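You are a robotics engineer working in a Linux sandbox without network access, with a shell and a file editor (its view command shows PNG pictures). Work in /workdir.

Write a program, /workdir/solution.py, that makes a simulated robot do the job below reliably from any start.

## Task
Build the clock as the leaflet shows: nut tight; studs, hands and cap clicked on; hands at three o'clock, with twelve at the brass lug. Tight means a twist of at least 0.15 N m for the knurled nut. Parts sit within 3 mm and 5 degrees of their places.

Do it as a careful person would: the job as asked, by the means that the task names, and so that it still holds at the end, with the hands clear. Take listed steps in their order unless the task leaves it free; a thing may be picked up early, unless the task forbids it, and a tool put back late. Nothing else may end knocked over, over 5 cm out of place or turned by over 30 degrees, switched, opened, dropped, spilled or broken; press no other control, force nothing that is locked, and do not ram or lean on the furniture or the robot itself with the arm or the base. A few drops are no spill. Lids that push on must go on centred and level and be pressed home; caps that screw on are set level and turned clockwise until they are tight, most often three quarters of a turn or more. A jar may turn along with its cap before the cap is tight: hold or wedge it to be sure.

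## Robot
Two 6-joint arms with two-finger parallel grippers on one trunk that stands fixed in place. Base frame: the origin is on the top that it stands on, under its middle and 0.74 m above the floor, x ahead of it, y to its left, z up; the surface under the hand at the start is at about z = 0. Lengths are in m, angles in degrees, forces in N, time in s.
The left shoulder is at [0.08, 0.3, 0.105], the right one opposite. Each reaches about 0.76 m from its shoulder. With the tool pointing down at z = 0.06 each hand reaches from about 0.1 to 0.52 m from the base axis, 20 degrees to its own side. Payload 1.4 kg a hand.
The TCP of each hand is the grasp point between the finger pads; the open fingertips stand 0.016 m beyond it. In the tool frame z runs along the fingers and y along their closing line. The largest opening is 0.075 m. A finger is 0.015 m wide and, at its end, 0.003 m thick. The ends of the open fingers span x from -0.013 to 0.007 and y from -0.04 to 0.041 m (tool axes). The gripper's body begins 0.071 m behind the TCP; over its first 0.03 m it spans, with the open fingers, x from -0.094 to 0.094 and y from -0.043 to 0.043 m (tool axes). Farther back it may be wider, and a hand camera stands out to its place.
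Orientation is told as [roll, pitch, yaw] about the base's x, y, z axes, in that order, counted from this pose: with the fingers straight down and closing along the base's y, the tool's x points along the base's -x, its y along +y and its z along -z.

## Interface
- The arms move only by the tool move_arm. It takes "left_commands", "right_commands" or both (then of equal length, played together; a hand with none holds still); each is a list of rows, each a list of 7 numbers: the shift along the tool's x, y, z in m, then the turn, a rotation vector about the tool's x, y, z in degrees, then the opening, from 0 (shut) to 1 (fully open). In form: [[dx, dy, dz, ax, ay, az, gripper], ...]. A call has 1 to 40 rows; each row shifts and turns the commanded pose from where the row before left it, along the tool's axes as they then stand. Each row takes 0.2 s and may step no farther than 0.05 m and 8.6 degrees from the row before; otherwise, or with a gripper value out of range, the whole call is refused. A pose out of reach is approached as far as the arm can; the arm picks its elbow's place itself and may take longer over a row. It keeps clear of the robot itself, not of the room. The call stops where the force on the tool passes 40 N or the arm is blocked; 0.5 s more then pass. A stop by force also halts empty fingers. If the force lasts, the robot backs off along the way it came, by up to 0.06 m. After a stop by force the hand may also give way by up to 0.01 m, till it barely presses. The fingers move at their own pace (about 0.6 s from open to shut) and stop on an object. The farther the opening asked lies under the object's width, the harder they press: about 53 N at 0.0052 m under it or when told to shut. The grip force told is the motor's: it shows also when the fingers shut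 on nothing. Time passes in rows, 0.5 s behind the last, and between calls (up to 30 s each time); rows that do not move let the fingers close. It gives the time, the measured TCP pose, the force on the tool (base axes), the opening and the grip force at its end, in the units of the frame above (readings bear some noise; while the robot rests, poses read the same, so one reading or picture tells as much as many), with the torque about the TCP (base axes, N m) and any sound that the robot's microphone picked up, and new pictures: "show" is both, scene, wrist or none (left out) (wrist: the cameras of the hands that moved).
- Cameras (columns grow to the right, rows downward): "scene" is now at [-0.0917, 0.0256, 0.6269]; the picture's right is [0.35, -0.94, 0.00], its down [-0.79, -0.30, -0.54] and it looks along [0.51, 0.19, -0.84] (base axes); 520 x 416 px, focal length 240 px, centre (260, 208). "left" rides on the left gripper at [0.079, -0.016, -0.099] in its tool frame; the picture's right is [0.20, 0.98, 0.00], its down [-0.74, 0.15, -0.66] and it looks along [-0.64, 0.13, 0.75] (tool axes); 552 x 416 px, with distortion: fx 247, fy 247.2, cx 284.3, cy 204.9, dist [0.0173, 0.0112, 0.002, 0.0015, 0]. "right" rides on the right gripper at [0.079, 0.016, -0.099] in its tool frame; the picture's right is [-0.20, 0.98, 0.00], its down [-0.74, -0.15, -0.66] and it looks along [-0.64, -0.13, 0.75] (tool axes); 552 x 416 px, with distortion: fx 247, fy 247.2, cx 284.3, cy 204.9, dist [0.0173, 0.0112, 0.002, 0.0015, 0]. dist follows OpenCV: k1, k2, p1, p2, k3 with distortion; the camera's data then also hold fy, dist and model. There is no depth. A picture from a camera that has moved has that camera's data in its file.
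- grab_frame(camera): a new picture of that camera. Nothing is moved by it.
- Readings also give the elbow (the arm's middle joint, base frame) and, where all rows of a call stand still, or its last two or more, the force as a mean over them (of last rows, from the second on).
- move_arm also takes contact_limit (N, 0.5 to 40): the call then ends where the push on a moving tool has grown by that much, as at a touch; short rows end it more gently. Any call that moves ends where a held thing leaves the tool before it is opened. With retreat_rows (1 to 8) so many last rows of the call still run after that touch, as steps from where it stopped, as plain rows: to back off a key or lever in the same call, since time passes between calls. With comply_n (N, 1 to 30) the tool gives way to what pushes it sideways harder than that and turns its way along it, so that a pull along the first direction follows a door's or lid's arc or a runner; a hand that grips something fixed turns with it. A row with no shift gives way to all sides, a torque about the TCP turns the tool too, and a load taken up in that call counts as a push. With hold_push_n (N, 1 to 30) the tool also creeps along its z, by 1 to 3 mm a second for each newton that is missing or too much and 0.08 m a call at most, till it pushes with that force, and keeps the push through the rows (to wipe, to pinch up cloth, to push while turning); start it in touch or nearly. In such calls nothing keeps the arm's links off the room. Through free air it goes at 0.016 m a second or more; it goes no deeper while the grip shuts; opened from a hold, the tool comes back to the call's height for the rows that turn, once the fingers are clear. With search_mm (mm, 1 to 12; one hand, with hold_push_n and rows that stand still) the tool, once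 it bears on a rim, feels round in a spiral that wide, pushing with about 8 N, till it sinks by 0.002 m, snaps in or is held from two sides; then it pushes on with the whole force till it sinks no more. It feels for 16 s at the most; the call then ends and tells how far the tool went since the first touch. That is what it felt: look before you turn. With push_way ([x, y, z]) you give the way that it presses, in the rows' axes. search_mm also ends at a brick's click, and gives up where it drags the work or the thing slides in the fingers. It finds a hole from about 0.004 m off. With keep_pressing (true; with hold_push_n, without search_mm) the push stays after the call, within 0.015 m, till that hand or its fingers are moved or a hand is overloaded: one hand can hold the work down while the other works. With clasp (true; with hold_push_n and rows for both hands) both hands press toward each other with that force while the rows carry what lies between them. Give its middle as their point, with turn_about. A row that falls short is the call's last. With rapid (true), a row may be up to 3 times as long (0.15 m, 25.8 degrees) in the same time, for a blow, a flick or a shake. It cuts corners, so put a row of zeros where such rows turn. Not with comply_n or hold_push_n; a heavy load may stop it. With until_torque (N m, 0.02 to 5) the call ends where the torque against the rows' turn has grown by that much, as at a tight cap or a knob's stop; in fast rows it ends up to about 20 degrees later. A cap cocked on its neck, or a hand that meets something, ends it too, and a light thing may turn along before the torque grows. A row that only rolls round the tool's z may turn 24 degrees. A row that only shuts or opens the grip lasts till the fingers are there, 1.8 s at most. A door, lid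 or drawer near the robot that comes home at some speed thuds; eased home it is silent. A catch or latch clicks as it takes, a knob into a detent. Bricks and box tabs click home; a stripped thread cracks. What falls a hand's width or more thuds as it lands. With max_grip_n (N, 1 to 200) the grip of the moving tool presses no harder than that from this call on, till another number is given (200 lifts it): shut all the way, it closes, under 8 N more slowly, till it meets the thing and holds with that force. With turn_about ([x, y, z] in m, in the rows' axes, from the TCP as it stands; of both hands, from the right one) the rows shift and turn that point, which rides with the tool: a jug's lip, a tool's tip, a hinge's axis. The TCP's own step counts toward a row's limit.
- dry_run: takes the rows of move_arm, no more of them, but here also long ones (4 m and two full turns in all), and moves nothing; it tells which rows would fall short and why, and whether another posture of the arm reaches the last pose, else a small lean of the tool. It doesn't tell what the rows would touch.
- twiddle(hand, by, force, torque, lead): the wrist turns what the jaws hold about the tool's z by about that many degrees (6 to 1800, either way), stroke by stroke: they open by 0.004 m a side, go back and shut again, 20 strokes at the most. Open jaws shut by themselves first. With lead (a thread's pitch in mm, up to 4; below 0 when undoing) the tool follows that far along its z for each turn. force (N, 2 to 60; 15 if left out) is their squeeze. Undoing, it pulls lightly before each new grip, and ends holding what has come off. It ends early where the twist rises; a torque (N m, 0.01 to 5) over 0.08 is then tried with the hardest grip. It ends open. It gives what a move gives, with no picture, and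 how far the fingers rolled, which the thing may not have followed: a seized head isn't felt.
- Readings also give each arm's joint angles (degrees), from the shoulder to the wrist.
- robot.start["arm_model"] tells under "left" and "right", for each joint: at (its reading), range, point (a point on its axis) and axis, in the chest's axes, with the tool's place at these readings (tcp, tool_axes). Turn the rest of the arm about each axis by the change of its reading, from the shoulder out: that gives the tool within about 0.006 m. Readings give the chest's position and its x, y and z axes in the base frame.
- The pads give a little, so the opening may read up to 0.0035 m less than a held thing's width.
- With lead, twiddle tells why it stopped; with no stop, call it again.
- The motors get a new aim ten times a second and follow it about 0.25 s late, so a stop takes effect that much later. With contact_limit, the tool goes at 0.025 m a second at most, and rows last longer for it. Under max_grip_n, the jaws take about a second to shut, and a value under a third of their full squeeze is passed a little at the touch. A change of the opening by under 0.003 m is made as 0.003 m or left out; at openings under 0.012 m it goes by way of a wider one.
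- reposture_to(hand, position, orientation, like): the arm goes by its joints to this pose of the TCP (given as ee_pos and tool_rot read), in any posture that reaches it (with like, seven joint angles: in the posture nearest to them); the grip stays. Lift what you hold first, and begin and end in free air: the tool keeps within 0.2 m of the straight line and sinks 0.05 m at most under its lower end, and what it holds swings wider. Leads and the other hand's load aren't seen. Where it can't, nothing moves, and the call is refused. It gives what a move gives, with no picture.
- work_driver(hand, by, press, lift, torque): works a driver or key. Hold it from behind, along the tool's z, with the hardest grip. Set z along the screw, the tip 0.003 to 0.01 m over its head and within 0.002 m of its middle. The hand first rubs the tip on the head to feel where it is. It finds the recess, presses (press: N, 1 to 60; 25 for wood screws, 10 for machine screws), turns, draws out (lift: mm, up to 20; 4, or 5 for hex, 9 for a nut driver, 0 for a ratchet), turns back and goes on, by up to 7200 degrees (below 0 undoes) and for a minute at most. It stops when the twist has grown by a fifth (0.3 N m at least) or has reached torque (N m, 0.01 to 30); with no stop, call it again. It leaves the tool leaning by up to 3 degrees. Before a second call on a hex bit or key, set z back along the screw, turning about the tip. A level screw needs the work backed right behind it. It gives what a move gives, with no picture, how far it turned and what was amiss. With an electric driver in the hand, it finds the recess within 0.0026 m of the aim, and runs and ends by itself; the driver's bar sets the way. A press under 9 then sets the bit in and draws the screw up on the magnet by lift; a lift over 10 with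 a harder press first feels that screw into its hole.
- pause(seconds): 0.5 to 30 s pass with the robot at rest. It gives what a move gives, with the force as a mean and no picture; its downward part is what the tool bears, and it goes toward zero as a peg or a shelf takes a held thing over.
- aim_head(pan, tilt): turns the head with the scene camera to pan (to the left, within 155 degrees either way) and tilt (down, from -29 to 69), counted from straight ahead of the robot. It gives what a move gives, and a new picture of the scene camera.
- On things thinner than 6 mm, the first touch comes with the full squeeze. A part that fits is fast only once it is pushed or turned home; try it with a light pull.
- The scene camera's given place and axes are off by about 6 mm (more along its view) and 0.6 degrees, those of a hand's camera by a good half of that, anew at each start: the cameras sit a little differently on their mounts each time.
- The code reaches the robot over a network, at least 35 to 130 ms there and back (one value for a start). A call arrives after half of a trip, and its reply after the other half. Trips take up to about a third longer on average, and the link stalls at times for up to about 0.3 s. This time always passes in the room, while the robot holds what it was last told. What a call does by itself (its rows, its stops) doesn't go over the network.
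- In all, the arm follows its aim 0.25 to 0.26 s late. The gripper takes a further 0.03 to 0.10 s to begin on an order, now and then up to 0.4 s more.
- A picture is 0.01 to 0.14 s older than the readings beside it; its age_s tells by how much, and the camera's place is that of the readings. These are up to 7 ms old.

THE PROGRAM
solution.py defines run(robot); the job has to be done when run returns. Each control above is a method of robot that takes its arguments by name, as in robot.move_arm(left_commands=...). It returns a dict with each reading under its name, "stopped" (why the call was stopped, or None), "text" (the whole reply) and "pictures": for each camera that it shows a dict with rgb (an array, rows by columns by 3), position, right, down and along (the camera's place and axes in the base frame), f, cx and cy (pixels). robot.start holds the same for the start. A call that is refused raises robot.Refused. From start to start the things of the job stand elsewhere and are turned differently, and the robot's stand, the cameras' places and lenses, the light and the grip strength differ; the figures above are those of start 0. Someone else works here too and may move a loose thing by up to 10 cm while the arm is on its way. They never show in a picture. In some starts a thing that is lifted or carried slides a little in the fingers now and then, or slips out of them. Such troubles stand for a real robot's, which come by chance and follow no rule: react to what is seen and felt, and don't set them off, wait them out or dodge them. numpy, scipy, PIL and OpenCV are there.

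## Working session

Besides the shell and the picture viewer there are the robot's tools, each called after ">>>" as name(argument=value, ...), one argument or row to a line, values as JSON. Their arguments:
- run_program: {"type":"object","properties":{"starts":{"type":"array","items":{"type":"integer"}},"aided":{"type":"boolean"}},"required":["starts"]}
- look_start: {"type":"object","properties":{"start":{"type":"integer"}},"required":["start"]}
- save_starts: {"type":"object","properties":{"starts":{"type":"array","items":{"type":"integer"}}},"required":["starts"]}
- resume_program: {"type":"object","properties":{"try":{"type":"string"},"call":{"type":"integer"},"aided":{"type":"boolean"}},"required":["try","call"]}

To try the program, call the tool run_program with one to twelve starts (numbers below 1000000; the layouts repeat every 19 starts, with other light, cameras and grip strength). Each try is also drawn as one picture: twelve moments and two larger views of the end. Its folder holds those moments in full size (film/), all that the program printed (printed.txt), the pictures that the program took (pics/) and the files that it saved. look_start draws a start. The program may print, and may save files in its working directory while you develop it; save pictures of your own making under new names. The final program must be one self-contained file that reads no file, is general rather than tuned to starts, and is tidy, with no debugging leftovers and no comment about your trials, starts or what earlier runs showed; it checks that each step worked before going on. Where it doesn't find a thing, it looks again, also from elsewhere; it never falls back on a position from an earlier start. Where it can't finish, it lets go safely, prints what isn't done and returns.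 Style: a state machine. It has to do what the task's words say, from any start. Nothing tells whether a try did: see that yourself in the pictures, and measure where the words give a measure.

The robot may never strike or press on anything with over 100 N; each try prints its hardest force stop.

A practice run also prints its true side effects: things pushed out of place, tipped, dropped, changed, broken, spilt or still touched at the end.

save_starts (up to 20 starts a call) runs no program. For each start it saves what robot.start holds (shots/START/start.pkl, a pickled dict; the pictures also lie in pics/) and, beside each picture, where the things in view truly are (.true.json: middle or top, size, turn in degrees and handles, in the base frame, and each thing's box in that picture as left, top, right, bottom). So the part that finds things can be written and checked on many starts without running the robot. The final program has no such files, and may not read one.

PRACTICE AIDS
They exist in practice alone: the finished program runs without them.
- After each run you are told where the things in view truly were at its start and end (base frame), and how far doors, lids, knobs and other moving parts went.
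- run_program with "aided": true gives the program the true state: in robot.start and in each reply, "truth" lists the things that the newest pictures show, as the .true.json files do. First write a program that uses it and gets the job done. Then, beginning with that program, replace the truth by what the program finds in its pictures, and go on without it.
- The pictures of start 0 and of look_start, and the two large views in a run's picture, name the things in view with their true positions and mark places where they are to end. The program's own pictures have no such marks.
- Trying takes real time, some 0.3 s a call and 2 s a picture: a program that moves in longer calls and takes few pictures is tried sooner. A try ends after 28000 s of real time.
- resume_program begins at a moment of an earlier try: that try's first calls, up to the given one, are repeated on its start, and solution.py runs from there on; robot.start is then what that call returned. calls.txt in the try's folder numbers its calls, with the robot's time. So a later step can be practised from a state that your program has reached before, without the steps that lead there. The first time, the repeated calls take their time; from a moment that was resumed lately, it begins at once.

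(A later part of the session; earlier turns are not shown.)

```bash
cd /workdir && for s in 19 20 21 22 23 24 25 26 30 36 37; do echo "== $s strokes $(grep -c '\] stroke' runs/032_start$s/log.txt) $(grep 'nut at' runs/032_start$s/log.txt | cut -d']' -f2-)"; grep "nut grip" runs/032_start$s/log.txt | sed -E 's/.*tip \[ *[0-9.]+ +[0-9.-]+ +([0-9.]+) *\].*open ([0-9.]+).*/\1:\2/' | tr '\n' ' '; echo; done; awk '/TIGHTEN/{f=1} f{print; n++} n>90{exit}' runs/032_start37/log.txt | grep -v settle | tail -22| cut -c1-200
```

```text
== 19 strokes 11    nut at 6.32 axis [289.26 152.41  40.56]
40.8:22.1 39.9:22.4 39.9:22.7 39.9:21.3 39.8:22.4 41.1:22.7 40.6:22.7 39.6:21.3 40.8:22.4 39.4:22.4 40.:22.7 39.9:21.3 
== 20 strokes 11    nut at 7.74 axis [337.85 152.67  37.88]
37.8:22.1 41.1:21.4 39.5:22.6 40.6:22.6 40.8:21.1 41.7:22.3 40.4:22.6 39.7:21.4 39.9:22.1 39.8:22.8 40.:22.1 39.8:21.4 
== 21 strokes 11    nut at 5.94 axis [337.3  150.9   40.49]
41.:22.8 40.2:21.4 39.7:22.4 40.2:22.8 40.3:21.3 39.9:22.4 40.:22.8 40.5:21.3 40.9:22.4 40.5:22.8 40.2:21.3 40.9:22.4 
== 22 strokes 11    nut at 7.85 axis [338.92 101.38  39.46]
38.8:22.3 39.1:21.5 39.2:22.6 40.4:22.6 40.8:21.3 39.6:22.3 40.:22.6 39.8:21.1 40.3:22.5 39.9:22.6 39.3:21.3 39.6:22.3 
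== 23 strokes 11    nut at 7.49 axis [338.29 153.04  40.45]
39.7:21.3 40.:22.3 40.5:22.6 41.2:21.1 41.6:22.5 41.6:22.6 41.7:21.1 40.7:22.5 41.:22.6 41.6:21.1 40.6:22.3 41.8:21.1 
== 24 strokes 11    nut at 5.96 axis [338.53 152.66  42.5 ]
41.8:22.0 42.9:22.4 42.4:22.6 42.3:21.3 42.1:22.4 42.3:22.6 41.7:21.3 43.:22.4 42.6:22.6 42.7:21.1 43.1:21.1 42.5:21.1 
== 25 strokes 11    nut at 7.71 axis [337.74 150.77  38.95]
38.:22.0 38.1:22.4 39.5:22.6 38.9:21.4 39.:22.4 38.6:22.6 39.3:21.2 39.5:22.4 39.6:22.6 39.9:21.2 39.3:22.4 40.1:22.6 
== 26 strokes 11    nut at 5.74 axis [288.36  50.45  38.64]
39.3:22.7 39.9:22.3 40.3:21.6 38.8:22.5 39.7:22.5 37.8:21.3 39.3:22.5 39.3:22.7 39.3:21.3 39.4:22.4 38.9:22.7 39.6:21.1 
== 30 strokes 11    nut at 7.19 axis [337.7  151.14  41.71]
40.5:22.6 42.:22.6 42.1:21.5 41.5:22.6 42.1:22.6 41.1:21.1 40.6:22.2 41.:22.6 42.4:21.5 41.3:22.2 41.1:22.6 41.6:21.5 
== 36 strokes 11    nut at 5.62 axis [339.09  99.45  38.98]
38.4:22.3 39.1:22.6 39.1:22.1 38.9:22.3 37.9:22.6 39.2:21.5 38.4:22.3 39.1:22.6 39.3:21.3 39.6:22.3 39.6:22.6 39.9:21.3 
== 37 strokes 12    nut at 6.22 axis [287.38 150.68  41.85]
41.6:22.2 41.9:22.6 41.8:22.6 41.7:21.1 41.8:22.6 42.2:22.6 41.8:21.2 41.1:22.4 40.9:22.7 41.8:21.0 40.9:22.4 42.3:21.0 41.9:21.0 41.5:22.6 
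[480] nut grip left tip [286.7 151.   41.5] F [-0.7, -0.5, 0.4] T [-0.01, 0.0, 0.01] open 22.6 60.00
[481]   ~ move_arm stopped in row 4 (left hand): the torque grew by the amount asked; the commanded pose is now the measured one
[482] twist left tip [286.9 151.   41.2] F [-1.3, 0.2, -1.4] T [-0.07, 0.04, 0.07] open 21.1 59.90
[483] twist left tip [286.8 151.7  41.2] F [-1.6, 1.6, -1.6] T [0.0, 0.03, 0.18] open 21.1 60.10
[484] twist left tip [286.7 151.8  41.4] F [-0.9, -1.1, -2.7] T [0.06, 0.05, 0.22] open 21.1 60.10
[485] twist left tip [286.7 151.7  41.3] F [-0.9, -0.4, -3.1] T [0.06, 0.09, 0.25] open 21.1 59.90
[486] twist left tip [286.7 151.6  41.2] F [-1.8, 0.5, -1.6] T [-0.01, 0.02, 0.27] open 21.1 60.20
[487] twist left tip [286.7 151.7  41.1] F [-1.4, -0.4, -1.8] T [-0.01, 0.1, 0.29] open 21.1 59.70
[490] ===== INSPECT nut t=712
[492] clock 0.89 [ 1.33  3.34 -0.54  0.17  0.12 -1.43] T<[307. 151.  21.] -91.0 0 [ 0. 41.]>
[492] inspect nut 0.82 0.79 [-0.03  0.54  0.02 -0.   -0.    0.42] T<[287. 152.  40.] -79.0 0 [37. 43.]>
[492] ===== CHOOSE nut t=712
[492] ===== PICK stud at 12 t=712
[492] travel left via 0 room 0.00 height 80.00
[494] board 0.89 211 [-5.53  2.54  2.22  0.45 -0.38  2.77]
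[494] see stud at 12 0.92 38 [ 0.31  0.44 -0.01  0.   -0.   -0.18] T<[121.  28.  22.] -104.0 0 [16. 27.]>
[496]    touch 0.00 0.55 [-0.3, 0.2, 1.0]
[497]    touch 2.00 0.45 [-0.2, 1.5, 0.9]
[498]    touch 4.00 2.14 [0.3, 0.1, 2.4]
[499]    touch 6.00 4.05 [-0.2, 0.2, 3.8]
[499]   ground off 1.97
[500] see stud at 12 0.73 49 [-1.85 -0.29 -0.03 -0.   -0.    0.23] T<[121.  28.  22.] -104.0 0 [16. 27.]>
```

```bash
cd /workdir && cat > solution.py <<'E'
def run(robot):
    def show(tag, r):
        print(tag, r['left_ee_pos'], r['left_force'], r.get('left_mean force'), r['left_opening'], r['left_finger_force'], r['time_s'], r['stopped'])
    show('start', robot.start)
    show('gentle', robot.move_arm(left_commands=[[0]*6+[0]]*3, max_grip_n=10))
    show('wait', robot.move_arm(left_commands=[[0]*6+[0]]*3))
    show('hard', robot.move_arm(left_commands=[[0]*6+[0]]*3, max_grip_n=200))
    show('open', robot.move_arm(left_commands=[[0]*6+[0.48]]*3))
    show('down', robot.move_arm(left_commands=[[0,0,0.001,0,0,0,0.48]]))
    show('gentle', robot.move_arm(left_commands=[[0]*6+[0]]*3, max_grip_n=10))
    show('hard', robot.move_arm(left_commands=[[0]*6+[0]]*3, max_grip_n=200))
    show('open', robot.move_arm(left_commands=[[0]*6+[0.48]]*3))
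    for i in range(8):
        show('down', robot.move_arm(left_commands=[[0,0,0.001,0,0,0,0.48]]))
E
```

```text
(no output)
```

>>> resume_program(
  try="032_start20",
  call=258,
  aided=true,
)

```text
start 20: the program ran to its end; ended at 401 s after 16 calls; force stops 0; side effects: clock face is still touched; picture: runs/033_start20/film.png
truly, at the start (base frame, m): clock movement middle [0.462, -0.032, 0.027], turned 131.0 degrees; poured clock face middle [0.325, 0.348, 0.034], turned -82.0 degrees; washer middle [0.358, 0.006, 0.018], turned -83.0 degrees; knurled nut middle [0.365, -0.054, 0.019], turned -83.0 degrees; hour hand middle [0.319, -0.006, 0.019], turned -83.0 degrees; minute hand middle [0.289, -0.093, 0.019], turned 7.0 degrees; centre cap middle [0.372, -0.113, 0.021], turned -83.0 degrees; drying puck middle [0.325, 0.348, 0.015], turned -102.0 degrees; clock case middle [0.357, 0.15, 0.021], turned -90.0 degrees; long frame rail middle [0.332, 0.505, 0.011], turned 0.0 degrees; peg board middle [0.307, -0.06, 0.01], turned -83.0 degrees; short frame rail middle [0.332, 0.554, 0.011], turned 0.0 degrees; clock leaflet middle [0.676, 0.197, 0.133], turned -91.0 degrees; long frame rail middle [0.332, 0.603, 0.011], turned 0.0 degrees; short frame rail middle [0.332, 0.652, 0.011], turned 0.0 degrees
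truly, at the end (base frame, m): poured clock face middle [0.337, 0.152, 0.03], turned -90.0 degrees; hour stud middle [0.254, -0.133, 0.022], turned -83.0 degrees; hour hand middle [0.319, -0.006, 0.019], turned -83.0 degrees; minute hand middle [0.289, -0.093, 0.019], turned 7.0 degrees; centre cap middle [0.372, -0.113, 0.021], turned -83.0 degrees; clock case middle [0.358, 0.151, 0.021], turned -90.0 degrees; drying puck middle [0.323, 0.346, 0.015], turned -103.0 degrees; peg board middle [0.307, -0.06, 0.01], turned -83.0 degrees; clock leaflet middle [0.676, 0.197, 0.133], turned -91.0 degrees; long frame rail middle [0.332, 0.505, 0.011], turned 0.0 degrees; short frame rail middle [0.332, 0.554, 0.011], turned 0.0 degrees
start [0.3366, 0.1469, 0.053] [0.2, -0.9, -0.2] [0.27, -0.27, 0.22] 0.0362 0.0 381.7 None
gentle [0.3357, 0.1458, 0.055] [0.0, -0.5, 0.4] [-0.18, -0.32, 0.22] 0.0233 12.3 384.2 None
wait [0.3357, 0.1458, 0.055] [0.6, 0.4, 0.0] [0.39, -0.34, 0.8] 0.0233 12.3 385.5 None
hard [0.3358, 0.146, 0.055] [-1.0, -0.6, -0.1] [-0.63, 0.09, 0.37] 0.0228 56.6 386.7 None
open [0.3369, 0.1469, 0.0547] [0.3, 0.8, -0.1] [0.04, 0.01, 0.28] 0.0358 0.0 388.2 None
down [0.3365, 0.1461, 0.0535] [-1.4, 0.9, 0.1] None 0.0358 0.1 389.0 None
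gentle [0.3364, 0.1477, 0.0537] [0.2, 0.3, 0.7] [-0.14, -0.11, 0.44] 0.0233 13.0 391.2 None
hard [0.3362, 0.1475, 0.0537] [-0.3, 0.3, -0.4] [-0.35, 0.04, 0.43] 0.0226 58.6 392.5 None
open [0.3364, 0.1476, 0.0537] [0.3, -0.4, -0.1] [-0.8, 0.02, 0.16] 0.0355 0.1 393.9 None
down [0.3376, 0.1474, 0.0532] [-0.5, -0.9, 0.4] None 0.0355 0.2 394.8 None
down [0.3372, 0.1469, 0.0521] [0.2, -0.3, 0.3] None 0.0355 0.0 395.7 None
down [0.3371, 0.147, 0.051] [-2.6, 1.5, -0.5] None 0.0355 0.2 396.5 None
down [0.3373, 0.1472, 0.0508] [0.2, 0.2, 0.4] None 0.0355 0.0 397.4 None
down [0.3373, 0.1472, 0.0508] [1.6, -0.6, 2.1] None 0.0355 0.1 398.2 None
down [0.3372, 0.147, 0.0507] [0.8, 0.2, 3.1] None 0.0355 0.1 399.0 None
down [0.3372, 0.1469, 0.0506] [0.4, 0.6, 3.8] None 0.0358 0.3 399.9 None
down [0.3371, 0.1468, 0.0505] [0.6, 0.1, 4.7] None 0.0358 0.1 400.7 None
```

```bash
cd /workdir && grep -v -e settle -e travel -e " touch " runs/032_start35/log.txt | head -130 | cut -c1-200
```

```text
[0] ===== SURVEY None t=0
[3] scan {'case': [(0.83, 319.0, 135.0), (0.43, 202.0, -111.0)], 'board': [(0.89, 235.0, -129.0), (0.64, 322.0, 135.0)], 'face': [(0.46, 352.0, 336.0), (0.2, 286.0, 366.0)], 'movement': [(0.47, 322.0,
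[3] ===== CALIBRATE None t=6
[5] fingers right 0.89 [-5.76  0.99  3.28]
[5] mark right board 0.85 [-1.33 11.89  3.77 -2.61  1.14  1.05]
[5]    taken True [ 250.6 -115.2    0. ] [  0.    0.  -59.1] T<[ 247. -117.   10.] -60.0 0 [ 0. 20.]>
[7] fingers right 0.96 [-0.02  0.09 -0.15]
[7] mark right board 0.84 [-0.55  1.06 -0.96  1.23  0.98 -0.26]
[7]    taken True [ 252.8 -116.2    0. ] [  0.    0.  -59.8] T<[ 247. -117.   10.] -60.0 0 [ 0. 20.]>
[9] fingers right 0.68 [0.05 0.11 0.26]
[9] mark right board 0.96 [-0.2   0.41 -2.88  0.95 -1.06 -0.37]
[9]    taken True [ 249.9 -113.6    0. ] [  0.    0.  -59.8] T<[ 247. -117.   10.] -60.0 0 [ 0. 20.]>
[11] fingers right 0.79 [-0.15 -0.01  0.47]
[11] mark right board 0.85 [-0.21 -1.34  0.37 -0.37 -0.09 -0.08]
[11]    taken True [ 250.4 -113.7    0. ] [  0.    0.  -59.7] T<[ 247. -117.   10.] -60.0 0 [ 0. 20.]>
[13] fingers right 0.87 [-0.19  0.    0.37]
[13] mark right case 0.59 [20.77 21.29  1.82 -0.16 -1.25 90.2 ]
[13]    taken True [337.7 155.7   0. ] [ 0.  0. 89.] T<[357. 150.  21.] -90.0 0 [ 0. 41.]>
[16] fingers left 0.99 [-1.    4.04 -3.81]
[16] mark left case 0.54 [-10.68   4.77   1.07   1.22   1.84  -0.54]
[18] fingers left 0.85 [ 0.1  -0.1  -0.32]
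[18] mark left case 0.45 [-11.05   4.85   0.69  -0.24  -1.43  -0.78]
[20] fingers left 0.67 [-0.05  0.01  0.1 ]
[20] mark left case 0.54 [-10.73   4.05  -0.09   1.25   2.09  -0.5 ]
[22] fingers left 0.91 [-0.18  0.09  0.2 ]
[22] mark left case 0.49 [-8.67  3.79  0.61  1.38  1.88 -0.31]
[22] SETBACK None the case is not to be made out
[22] ===== RECOVER None t=55
[22] recover left tip [319.1 165.2  64.5] F [-0.9, 0.2, 0.1] T [-0.03, 0.01, 0.0] open 75.1 0.10
[22] ===== SURVEY None t=55
[24] scan {'case': [(0.83, 319.0, 135.0), (0.43, 202.0, -111.0)], 'board': [(0.89, 235.0, -129.0), (0.64, 322.0, 135.0)], 'face': [(0.46, 352.0, 336.0), (0.2, 286.0, 366.0)], 'movement': [(0.46, 322.0
[24] ===== CALIBRATE None t=61
[26] fingers right 0.86 [-0.04 -0.09  0.15]
[26] mark right board 0.85 [-5.24 19.33  0.99 -0.88  0.04 -0.62]
[26]    taken True [ 249.2 -113.4    0. ] [  0.    0.  -61.2] T<[ 247. -117.   10.] -60.0 0 [ 0. 20.]>
[28] fingers right 0.92 [-0.05 -0.03 -0.03]
[28] mark right board 0.98 [-1.89  0.56 -0.79  0.62 -0.5  -0.07]
[28]    taken True [ 248.3 -113.7    0. ] [  0.    0.  -61.2] T<[ 247. -117.   10.] -60.0 0 [ 0. 20.]>
[30] fingers right 0.71 [0.11 0.05 0.01]
[30] mark right board 0.94 [ 0.48  0.68 -1.49  0.52 -0.3  -0.23]
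[30]    taken True [ 248.  -113.5    0. ] [  0.    0.  -61.1] T<[ 247. -117.   10.] -60.0 0 [ 0. 20.]>
[32] fingers right 0.73 [0.02 0.02 0.21]
[32] mark right board 0.83 [ 0.28 -1.44  0.38 -0.36  0.05  0.07]
[32]    taken True [ 248.4 -113.3    0. ] [  0.    0.  -61.2] T<[ 247. -117.   10.] -60.0 0 [ 0. 20.]>
[34] fingers right 0.78 [-0.12  0.01 -0.19]
[34] mark right case 0.58 [-0.1   0.66 -1.64 -0.34 -0.82  0.06]
[34]    taken True [337.  155.6   0. ] [ 0.   0.  88.8] T<[357. 150.  21.] -90.0 0 [ 0. 41.]>
[37] fingers left 1.00 [-0.03  0.02  0.15]
[37] mark left case 0.55 [-10.42   3.67   0.72   1.07   1.88  -0.23]
[37]    taken True [337.4 152.3   0. ] [ 0.   0.  88.8] T<[357. 150.  21.] -90.0 0 [ 0. 41.]>
[39] fingers left 0.88 [ 0.12 -0.13 -0.37]
[39] mark left case 0.56 [-0.71  0.42  0.06  0.51  0.18  0.18]
[39]    taken True [337.4 152.1   0. ] [ 0.   0.  88.9] T<[357. 150.  21.] -90.0 0 [ 0. 41.]>
[41] fingers left 0.81 [-0.05 -0.01  0.15]
[41] mark left case 0.57 [-1.08 -0.28  0.14  0.34  0.25 -0.18]
[41]    taken True [336.8 152.2   0. ] [ 0.   0.  89.2] T<[357. 150.  21.] -90.0 0 [ 0. 41.]>
[43] fingers left 0.87 [-0.07 -0.05  0.15]
[43] mark left case 0.48 [0.93 0.18 0.07 0.12 0.05 0.11]
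[45] fingers left 0.92 [-0.1  -0.02  0.16]
[45] mark left board 1.00 [-1.94 -0.28  3.83 -0.34 -0.4  -0.3 ]
[45]    taken True [ 248.  -119.5    0. ] [  0.    0.  -60.9] T<[ 247. -117.   10.] -60.0 0 [ 0. 20.]>
[45] ===== CHOOSE None t=113
[45] ===== FIND movement t=113
[47] find movement 0.25 [346.3 320.   -0. ] [   0.     0.  -146.9] T<[417. -27.  27.] 163.0 0 [ 0. 53.]>
[49] find movement 0.96 [418.1 -29.8  -1.2] [  -0.     0.  -108.2] T<[417. -27.  27.] 163.0 0 [ 0. 53.]>
[49] ===== PICK movement t=122
[52] see movement 0.74 338 [ 2.19 -0.57 -0.23  0.   -0.   -0.03] T<[417. -27.  27.] 163.0 0 [ 0. 53.]>
[57] see movement 0.68 372 [-0.1  -1.82 -0.24 -0.01  0.   -0.09] T<[417. -27.  27.] 163.0 0 [ 0. 53.]>
[58] grip right tip [417.4 -31.8  19.1] F [0.4, -0.7, 1.0] T [0.01, -0.03, 0.0] open 8.2 52.20
[59] see movement 0.72 303 [ 0.14  0.47 -0.22  0.01 -0.01  0.57] T<[418. -26.  27.] 163.0 0 [ 0. 53.]>
[59] held [ 1.3  0.2 36.3] [ 180.    -0.1 -125.3]
[60] ===== HAND_OVER movement t=140
[67] put right tip [221.5  61.1  22.1] F [0.2, -0.2, 2.0] T [-0.08, 0.08, -0.02] open 8.2 52.00
[70] ===== PICK movement t=156
[73] see movement 0.96 357 [ 2.49 -2.3   0.22  0.    0.07  3.35] T<[219.  59.  27.] -75.0 0 [ 0. 53.]>
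[79]   ground off 1.30
[80] see movement 0.79 466 [ 0.12  1.25 -0.55  0.   -0.    0.41] T<[219.  59.  27.] -75.0 0 [ 0. 53.]>
[85] see movement 0.87 470 [-0.54 -0.35 -0.43 -0.02  0.03 -0.25] T<[219.  59.  27.] -75.0 0 [ 0. 53.]>
[86] grip left tip [218.6  59.    4.7] F [0.1, 0.0, -0.1] T [-0.01, 0.02, 0.01] open 55.1 51.80
[87] see movement 0.87 397 [ 0.06  0.02 -0.23 -0.02  0.02  0.16] T<[219.  59.  27.] -75.0 0 [ 0. 53.]>
[87] held [-3.9  0.  18.1] [ 179.9   -0.1 -179.9]
[88] ===== SET_ON movement t=178
[90] clock 0.62 [ 0.9   0.72  0.24  0.24 -0.15  0.25] T<[357. 150.  21.] -90.0 0 [ 0. 41.]>
[90] in hand 0.71 0.70 396 [ 0.19 -0.08 -0.32 -0.01 -0.79  0.03] T<[337. 145.  62.] -1.0 0 [35. 89.]>
[90] mark left case 0.62 [ 0.9   0.72  0.24  0.24 -0.15  0.25]
[90]    taken True [337.2 152.1   0. ] [ 0.   0.  89.3] T<[357. 150.  21.] -90.0 0 [ 0. 41.]>
[92]   peck 9 h -0.21 at [-0.27 -1.14] [0.6, 1.4, 3.5]
[93] clock 0.70 [-0.2   0.32 -0.04  0.05 -0.13 -0.07] T<[357. 150.  21.] -90.0 0 [ 0. 41.]>
[93] in hand 0.62 0.68 389 [-0.02  0.41 -0.37 -1.33 -2.06 -1.36] T<[337. 145.  45.] 0.0 0 [19. 72.]>
[93]   caught [ 0.03 -0.87] spot [0. 0.] miss [-0.27 -1.14] aim [0. 0.]
[95]   peck 9 h -0.21 at [ 0.09 -0.72] [1.9, 0.5, 4.1]
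[96] clock 0.70 [-0.35  0.4   0.    0.07 -0.12 -0.05] T<[357. 150.  21.] -90.0 0 [ 0. 41.]>
[96] in hand 0.61 0.68 389 [-0.07  0.37 -0.32 -1.23 -2.03 -1.22] T<[337. 145.  45.] 0.0 1 [18. 72.]>
[96]   caught [ 0.31 -0.44] spot [-0.12  0.11] miss [ 0.21 -0.84] aim [0.19 0.8 ]
[98]   peck 9 h -0.94 at [0.32 0.53] [0.6, 0.2, 5.9]
[99]   peck 9 h -0.86 at [ 0.15 -0.04] [0.4, 0.7, 5.6]
[100]   peck 9 h -1.11 at [-0.07 -0.33] [-0.2, 0.1, 7.6]
[101] clock 0.69 [-0.19  0.52 -0.46 -0.01 -0.22 -0.19] T<[357. 150.  21.] -90.0 0 [ 0. 41.]>
[101] in hand 0.62 0.61 397 [-0.    0.   -0.06 -0.13 -0.61 -0.13] T<[337. 146.  45.] 0.0 1 [18. 72.]>
[101]   caught [ 0.17 -0.32] spot [-0.11  0.39] miss [ 0.03 -0.72] aim [0.09 1.18]
[103]   peck 9 h -0.73 at [-0.21 -0.02] [1.1, 1.7, 4.3]
[104] clock 0.68 [-0.62  0.62 -0.31  0.03 -0.23 -0.17] T<[357. 150.  21.] -90.0 0 [ 0. 41.]>
[104] in hand 0.59 0.63 393 [-0.3  -0.   -0.02 -0.24 -1.91 -0.13] T<[337. 147.  45.] 0.0 1 [18. 72.]>
[104]   caught [0.01 0.41] spot [-0.46  0.19] miss [ 0.25 -0.21] aim [0.08 1.5 ]
[106]   peck 9 h -0.52 at [-0.76  0.06] [1.3, 0.5, 5.7]
[107] clock 0.68 [-0.66  0.84 -0.07  0.02 -0.2  -0.23] T<[357. 150.  21.] -90.0 0 [ 0. 41.]>
[107] in hand 0.60 0.63 394 [-0.28 -0.01 -0.09 -0.24 -1.91 -0.1 ] T<[337. 147.  45.] 0.0 1 [18. 72.]>
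[107]   caught [-0.44  0.3 ] spot [-0.68  0.03] miss [-0.08  0.03] aim [-0.04  1.59]
[109]   peck 9 h 0.14 at [0.66 0.39] [0.1, -0.1, 5.0]
[110] clock 0.67 [ 0.1   0.59 -0.35 -0.   -0.16 -0.17] T<[357. 150.  21.] -90.0 0 [ 0. 41.]>
[110] in hand 0.60 0.64 393 [-0.27  0.02  0.   -0.27 -1.78 -0.14] T<[338. 146.  46.] 0.0 1 [19. 73.]>
[110]   caught [ 0.57 -0.25] spot [0.79 0.41] miss [-0.13 -0.02] aim [0.   1.58]
[112]   peck 9 h -0.76 at [-0.21 -0.54] [0.0, 1.0, 4.1]
[113] clock 0.70 [-0.06  0.69 -0.31  0.1  -0.18 -0.2 ] T<[357. 150.  21.] -90.0 0 [ 0. 41.]>
[113] in hand 0.61 0.63 399 [ 0.11 -0.05 -0.17 -0.09 -0.27 -0.06] T<[337. 146.  45.] 0.0 1 [18. 72.]>
[113]   caught [-0.17 -0.69] spot [-0.75 -0.58] miss [0.54 0.04] aim [0.06 1.59]
[115]   peck 9 h -0.86 at [-0.   -0.31] [0.3, 0.3, 5.5]
[116]   peck 9 h -0.68 at [0.1  0.35] [2.7, 0.1, 6.3]
[117] clock 0.68 [ 0.88  0.42 -0.03  0.02 -0.31 -0.08] T<[357. 150.  21.] -90.0 0 [ 0. 41.]>
[117] in hand 0.61 0.61 399 [ 0.12 -0.04 -0.15 -0.05 -0.01 -0.03] T<[337. 146.  45.] 0.0 2 [18. 72.]>
[117]   caught [-0.14 -0.64] spot [0.67 0.74] miss [-0.57 -0.39] aim [-0.18  1.57]
[119]   peck 9 h -0.46 at [0.39 0.63] [0.0, 0.3, 3.5]
[120] clock 0.67 [ 0.61  0.38  0.11  0.05 -0.26 -0.04] T<[357. 150.  21.] -90.0 0 [ 0. 41.]>
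[120] in hand 0.58 0.63 394 [-0.31 -0.01 -0.08 -0.24 -1.91 -0.14] T<[337. 147.  45.] 0.0 1 [18. 72.]>
[120]   caught [0.22 0.39] spot [0.42 1.03] miss [-0.02 -0.4 ] aim [0.07 1.75]
[122]   peck 9 h -0.93 at [-1.09  0.29] [0.7, 0.9, 5.2]
[123]   peck 9 h -1.04 at [-1.19 -0.14] [0.3, 1.0, 6.2]
[124]   peck 9 h -1.38 at [-1.02 -0.19] [-0.4, 1.3, 8.3]
[125] clock 0.68 [-0.16  0.82 -0.57 -0.04 -0.3  -0.27] T<[357. 150.  21.] -90.0 0 [ 0. 41.]>
[125] in hand 0.58 0.59 397 [-0.18  0.02  0.04 -0.16 -0.71 -0.13] T<[336. 147.  45.] 0.0 2 [17. 72.]>
```

```bash
cd /workdir && cat src/b_vision.py src/c_survey.py; cd dev && python show.py 032_start35 13 16 -c 2 -s 1.6 -b 0 0 552 416
```

```text
# ---------------------------------------------------------------- pictures

class Picture:
    """One camera picture, colour-balanced on the green table top, with its lens and pose."""

    def __init__(self, data):
        self.pose = frame(data['position'], square_up([data['right'], data['down'], data['along']]))
        self.focal = np.array([data['f'], data.get('fy', data['f'])], float)
        self.middle = np.array([data['cx'], data['cy']]) - 0.5
        self.lens = np.array(data.get('dist', [0] * 5), float)
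        raw = np.asarray(data['rgb'], np.float32)
        self.height, self.width = raw.shape[:2]
        self.rgb = cv2.GaussianBlur(raw * self._balance(raw), (0, 0), 0.6)
        self.cover = []
        self._slopes = None

    @staticmethod
    def _balance(raw):
        pixels = cv2.blur(raw, (5, 5))[::4, ::4].reshape(-1, 3) + 1
        tint = np.log(pixels[:, [0, 2]] / pixels[:, [1]])
        green = (pixels[:, 1] > 45) & (tint.sum(1) < -0.25) & (tint.max(1) < 0.02) & (tint.min(1) > -0.55)
        if green.sum() < 200:
            return np.ones(3, np.float32)
        return (PAINT['table'] / np.median(pixels[green] / pixels[green][:, [1]], 0)
                / np.percentile(pixels[green, 1], 70)).astype(np.float32)

    def project(self, points):
        local = (np.asarray(points, float) - self.pose[:3, 3]) @ self.pose[:3, :3]
        x, y = np.moveaxis(local[..., :2] / np.maximum(local[..., 2:], 0.005), -1, 0)
        k1, k2, p1, p2, k3 = self.lens
        r2 = np.minimum(x * x + y * y, 4)
        gain = 1 + r2 * (k1 + r2 * (k2 + r2 * k3))
        return np.stack([x * gain + 2 * p1 * x * y + p2 * (r2 + 2 * x * x),
                         y * gain + 2 * p2 * x * y + p1 * (r2 + 2 * y * y)], -1) * self.focal + self.middle

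    def on_plane(self, pixels, z):
        """Where the rays through these pixels meet the level plane at height z."""
        flat = (np.asarray(pixels, float).reshape(-1, 1, 2) - self.middle) / self.focal
        flat = cv2.undistortPoints(flat, np.eye(3), self.lens).reshape(-1, 2)
        rays = np.c_[flat, np.ones(len(flat))] @ self.pose[:3, :3].T
        return self.pose[:3, 3] + rays * ((z - self.pose[2, 3]) / np.minimum(rays[:, 2:], -1e-3))

    def inside(self, pixels, border=3):
        return ((pixels >= border) & (pixels < [self.width - border, self.height - border])).all(-1)

    def sample(self, pixels, image=None):
        grid = pixels.astype(np.float32)
        return cv2.remap(self.rgb if image is None else image, grid[..., 0], grid[..., 1],
                         cv2.INTER_LINEAR, borderMode=cv2.BORDER_REPLICATE)

    def slopes(self):
        """Colour gradients along columns and rows, relative to the local brightness."""
        if self._slopes is None:
            soft = cv2.GaussianBlur(self.rgb, (0, 0), 1.2)
            level = soft.mean(2, keepdims=True) + 8
            self._slopes = np.dstack([np.gradient(soft, axis=1), np.gradient(soft, axis=0)]) / level
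        return self._slopes


# ---------------------------------------------------------------- fitting models to pictures

Solid = namedtuple('Solid', 'corners paint traced convex', defaults=(True, True))
Edges = namedtuple('Edges', 'points pixels normals probes paints')
Fit = namedtuple('Fit', 'pose quality count weight')


def fill(mask, outline, value):
    cv2.fillPoly(mask, [np.round(np.clip(outline, -3000, 3000) * 16).astype(np.int32)], value, shift=4)


def silhouette(picture, points, convex=True):
    """The outline of a convex solid or of a flat polygon, as indices and as pixels."""
    pixels = picture.project(points)
    if convex:
        order = cv2.convexHull(pixels.astype(np.float32), returnPoints=False)[:, 0]
    else:
        order = np.arange(len(pixels))[::1 if cv2.contourArea(pixels.astype(np.float32), True) > 0 else -1]
    return order, pixels[order]


def cover_mask(picture):
    """Pixels that the gripper hides, or may hide."""
    mask = np.zeros((picture.height, picture.width), np.uint8)
    for points in picture.cover:
        fill(mask, silhouette(picture, points)[1], 1)
    return cv2.dilate(mask, np.ones((5, 5), np.uint8)) > 0


def colour_probe(inner, outer):
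    """Weights on R, G, B that give about 1 for the step between two paints, whatever the light."""
    lighter = np.clip(np.log(inner.sum() / outer.sum()), -1, 1)
    probe = inner / norm(inner) - outer / norm(outer) + 0.12 * lighter
    return probe * ((inner + outer).mean() / 2 + 8) / (probe @ (inner - outer))


def visible_edges(picture, solids, pose, ground='table', spacing=2.0):
    """Points on the outlines of convex solids, painted in their order, with the colour step at each."""
    labels = np.zeros((picture.height, picture.width), np.uint8)
    outlines = []
    for number, solid in enumerate(solids, 1):
        order, outline = silhouette(picture, carry(pose, solid.corners), solid.convex)
        fill(labels, outline, number)
        outlines.append((solid.corners[order], outline))
    if picture.cover:
        labels[cover_mask(picture)] = 255
    paints = [ground] + [solid.paint for solid in solids]
    found = []
    for number, (solid, (corners, outline)) in enumerate(zip(solids, outlines), 1):
        if not solid.traced:
            continue
        sides = np.roll(outline, -1, 0) - outline
        lengths = np.hypot(*sides.T) + 1e-9
        ends = np.cumsum(lengths)
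        along = np.arange(spacing / 2, min(ends[-1], 3000), spacing)
        side = np.searchsorted(ends, along)
        share = (1 - (ends[side] - along) / lengths[side])[:, None]
        points = corners[side] * (1 - share) + np.roll(corners, -1, 0)[side] * share
        normals = sides[side, ::-1] * [1, -1] / lengths[side, None]
        pixels = picture.project(carry(pose, points))
        shown = picture.inside(pixels, 4)
        points, pixels, normals = points[shown], pixels[shown], normals[shown]
        inner, outer = (labels[tuple(np.round(pixels + reach * normals).astype(int).T[::-1])] for reach in (-1, 2))
        for behind in np.unique(outer[(inner == number) & (outer < number)]):
            other = paints[behind]
            if other is not None and other != solid.paint:
                pick = (inner == number) & (outer == behind)
                probe = colour_probe(PAINT[solid.paint], PAINT[other])
                found.append((points[pick], pixels[pick], normals[pick], np.tile(probe, (pick.sum(), 1)),
                              np.full(pick.sum(), number - 1)))
    if not found:
        return None
    return Edges(*map(np.concatenate, zip(*found)))


def edge_offsets(picture, edges, pixels, window):
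    """How far along its normal each edge lies from where it is expected, and how plain it is."""
    steps = np.arange(-2 * window - 2, 2 * window + 2.1, 0.5)
    colours = picture.sample(pixels[:, None] + steps[:, None] * edges.normals[:, None])
    profile = np.einsum('nsc,nc->ns', colours, edges.probes)
    level = colours.mean(2)
    step = profile[:, :-4] - profile[:, 4:]
    before, here, after = step[:, :-2], step[:, 1:-1], step[:, 2:]
    strength = here / ((level[:, 1:-5] + level[:, 5:-1]) / 2 + 8)
    where = steps[3:-3] + 0.25 * (before - after) / np.minimum(before + after - 2 * here, -1e-6)
    plain = np.where((here >= before) & (here > after), np.clip(strength / 0.4, 0, 1), 0)
    best = np.argmax(plain ** 2 * np.exp(-0.5 * np.minimum((where / window) ** 2, 50)), 1)
    rows = np.arange(len(best))
    return np.clip(where[rows, best], -50, 50), plain[rows, best]


def slide(picture, edges, reach):
    """The shift in the picture, within reach pixels, that best lays the edges on it, and its score."""
    slopes = np.pad(picture.slopes(), ((reach, reach), (reach, reach), (0, 0)))
    total = np.zeros((2 * reach + 1, 2 * reach + 1), np.float32)
    chosen = np.arange(0, len(edges.pixels), 1 + len(edges.pixels) // 250)
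    for i in chosen:
        column, row = np.round(edges.pixels[i]).astype(int)
        weights = -np.outer(edges.normals[i], edges.probes[i]).ravel().astype(np.float32)
        total += np.clip(slopes[row:row + 2 * reach + 1, column:column + 2 * reach + 1] @ weights / 0.14, 0, 1)
    row, column = np.unravel_index(total.argmax(), total.shape)
    return np.array([column - reach, row - reach], float), total.max() / len(chosen)


def fit_model(picture, solids, guess, spread, reach=0, ground='table'):
    """The pose of a model, near a guess that may be off by spread (three shifts, three turns)."""
    spread = np.asarray(spread, float)
    step = np.zeros(6)

    def linearise(edges):
        pixels = picture.project(carry(nudge(guess, step * spread), edges.points))
        moved = [picture.project(carry(nudge(guess, (step + 0.01 * unit) * spread), edges.points))
                 for unit in np.eye(6)]
        return pixels, np.stack(moved, -1) / 0.01 - pixels[..., None] / 0.01

    if reach:
        edges = visible_edges(picture, solids, guess, ground)
        if edges is None:
            return Fit(guess, 0.0, 0, np.zeros((6, 6)))
        offset, _ = slide(picture, edges, reach)
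        motion = linearise(edges)[1].mean(0)
        step = motion.T @ np.linalg.solve(motion @ motion.T + 0.25 * np.eye(2), offset)
    for window in (4, 3, 2, 1.5, 1, 1):
        edges = visible_edges(picture, solids, nudge(guess, step * spread), ground)
        if edges is None:
            return Fit(guess, 0.0, 0, np.zeros((6, 6)))
        pixels, motion = linearise(edges)
        offsets, plain = edge_offsets(picture, edges, pixels, window)
        rates = np.einsum('nk,nkj->nj', edges.normals, motion)
        change = np.zeros(6)
        for _ in range(5):
            misfit = offsets - rates @ change
            weights = plain ** 2 / (1 + (misfit / (0.6 * window)) ** 2) ** 2
            weight = rates.T * weights @ rates
            change = np.linalg.solve(weight + np.eye(6), rates.T @ (weights * offsets) - step)
        step = step + change
    quality = float(np.mean(np.minimum(1.5 * plain, 1) * (np.abs(misfit) < 1.2)))
    return Fit(nudge(guess, step * spread), quality, len(plain), weight / np.outer(spread, spread))



def recognise(picture, solids, guesses, spread, reach, ground='table'):
    """The best fit from the three most promising of many guesses."""
    def promise(guess):
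        edges = visible_edges(picture, solids, guess, ground)
        return 0 if edges is None else slide(picture, edges, reach)[1] * min(1, len(edges.pixels) / 20)

    guesses = sorted(guesses, key=promise, reverse=True)[:3]
    return max((fit_model(picture, solids, guess, spread, reach, ground) for guess in guesses),
               key=lambda fit: fit.quality)


def turnings(pose, step, span=180):
    return [pose @ turn(z=angle * DEG) for angle in np.arange(-span, span, step)]

# ---------------------------------------------------------------- finding things roughly, by colour and outline

def colour_mask(picture, kind):
    """Where the picture shows one kind of surface."""
    rgb = picture.rgb + 2
    red, blue, light = np.log(rgb[..., 0] / rgb[..., 1]), np.log(rgb[..., 2] / rgb[..., 1]), rgb.mean(2)
    masks = {'brown': (red > 0.06) & (blue < -0.25) & (light > 30),
             'blue': (blue - red > 0.25) & (red < -0.2),
             'black': (light < 62) & (abs(red) < 0.2) & (abs(blue + 0.1) < 0.25),
             'white': (light > 85) & (abs(red - 0.01) < 0.085) & (blue > -0.22),
             'mirror': (abs(light - 62) < 30) & (abs(red - 0.02) < 0.11) & (abs(blue + 0.14) < 0.12),
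             'brass': (abs(red - 0.22) < 0.24) & (blue < -0.62),
             'yellow': (abs(red - 0.18) < 0.15) & (blue < -0.8) & (light > 55),
             'red': red > 0.65}
    return masks[kind] & ~cover_mask(picture)


def find_outline(picture, kind, outline, height, headings=(0,), area=(0.1, 0.62, -0.42, 0.48), cell=3 * MM):
    """Scores and poses at which an outline (mm) at this height is filled and its surroundings are not; best first."""
    reach = int(np.abs(outline).max() * 1.42 * MM / cell) + 8
    xs, ys = (np.arange(low - reach * cell, high + reach * cell, cell) for low, high in (area[:2], area[2:]))
    pixels = picture.project(np.stack(np.meshgrid(xs, ys, [height * MM], indexing='ij'), -1)[:, :, 0])
    plan = picture.sample(pixels, colour_mask(picture, kind).astype(np.float32)) * picture.inside(pixels)
    scores = []
    for yaw in headings:
        inner = np.zeros((2 * reach + 1, 2 * reach + 1), np.uint8)
        fill(inner, (outline @ rotation((0, 0, yaw))[:2, :2].T * MM / cell)[:, ::-1] + reach, 1)
        outer = cv2.dilate(inner, cv2.getStructuringElement(cv2.MORPH_ELLIPSE, (13, 13))) - inner
        scores.append(cv2.filter2D(plan, -1, inner / inner.sum() - outer / outer.sum())[reach:-reach, reach:-reach])
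    best, found = np.max(scores, 0), []
    for _ in range(4):
        i, j = np.unravel_index(best.argmax(), best.shape)
        yaw = headings[np.argmax([score[i, j] for score in scores])]
        found.append((float(best[i, j]), shift(xs[i + reach], ys[j + reach]) @ turn(z=yaw)))
        cv2.circle(best, (int(j), int(i)), reach // 2, -1, -1)
    return found


def coverage(picture, solids, pose):
    """How much of what is in view of a model of one paint has that paint's colour."""
    mask = np.zeros((picture.height, picture.width), np.uint8)
    for solid in placed(solids, pose):
        fill(mask, silhouette(picture, solid.corners)[1], 1)
    shown = (cv2.erode(mask, np.ones((3, 3), np.uint8)) > 0) & ~cover_mask(picture)
    return float(colour_mask(picture, solids[0].paint)[shown].sum() / max(shown.sum(), 30))


def find_part(picture, name, ground, around, radius):
    """Scores and poses at which a small part may lie on a flat top at this height."""
    model = PARTS[name].model
    corners = np.vstack([solid.corners for solid in model]) / MM
    outline = cv2.convexHull(corners[:, :2].astype(np.float32))[:, 0]
    headings = np.arange(0, 360, 10) * DEG if name in HANDS else [0]
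    area = (np.array([-radius, radius]) + around[:2, None]).ravel()
    found = find_outline(picture, model[0].paint, outline, ground / MM + 0.7 * corners[:, 2].max(), headings, area,
                         1.5 * MM)
    return [(score, resting(name, shift(z=ground) @ pose)) for score, pose in found]


OUTLINES = {'case': ('brown', ring(73), 20, [0]),
            'board': ('brown', oblong(-90, 90, -81.5, 81.5), 7, np.arange(-180, 0, 3) * DEG),
            'face': ('blue', ring(85), 36, [0]),
            'movement': ('black', oblong(-33, 33, -30, 30), 10, np.arange(0, 90, 15) * DEG),
            'leaflet': ('white', oblong(0, 30, -215, 215), 0, np.arange(-30, 31, 2) * DEG)}
```

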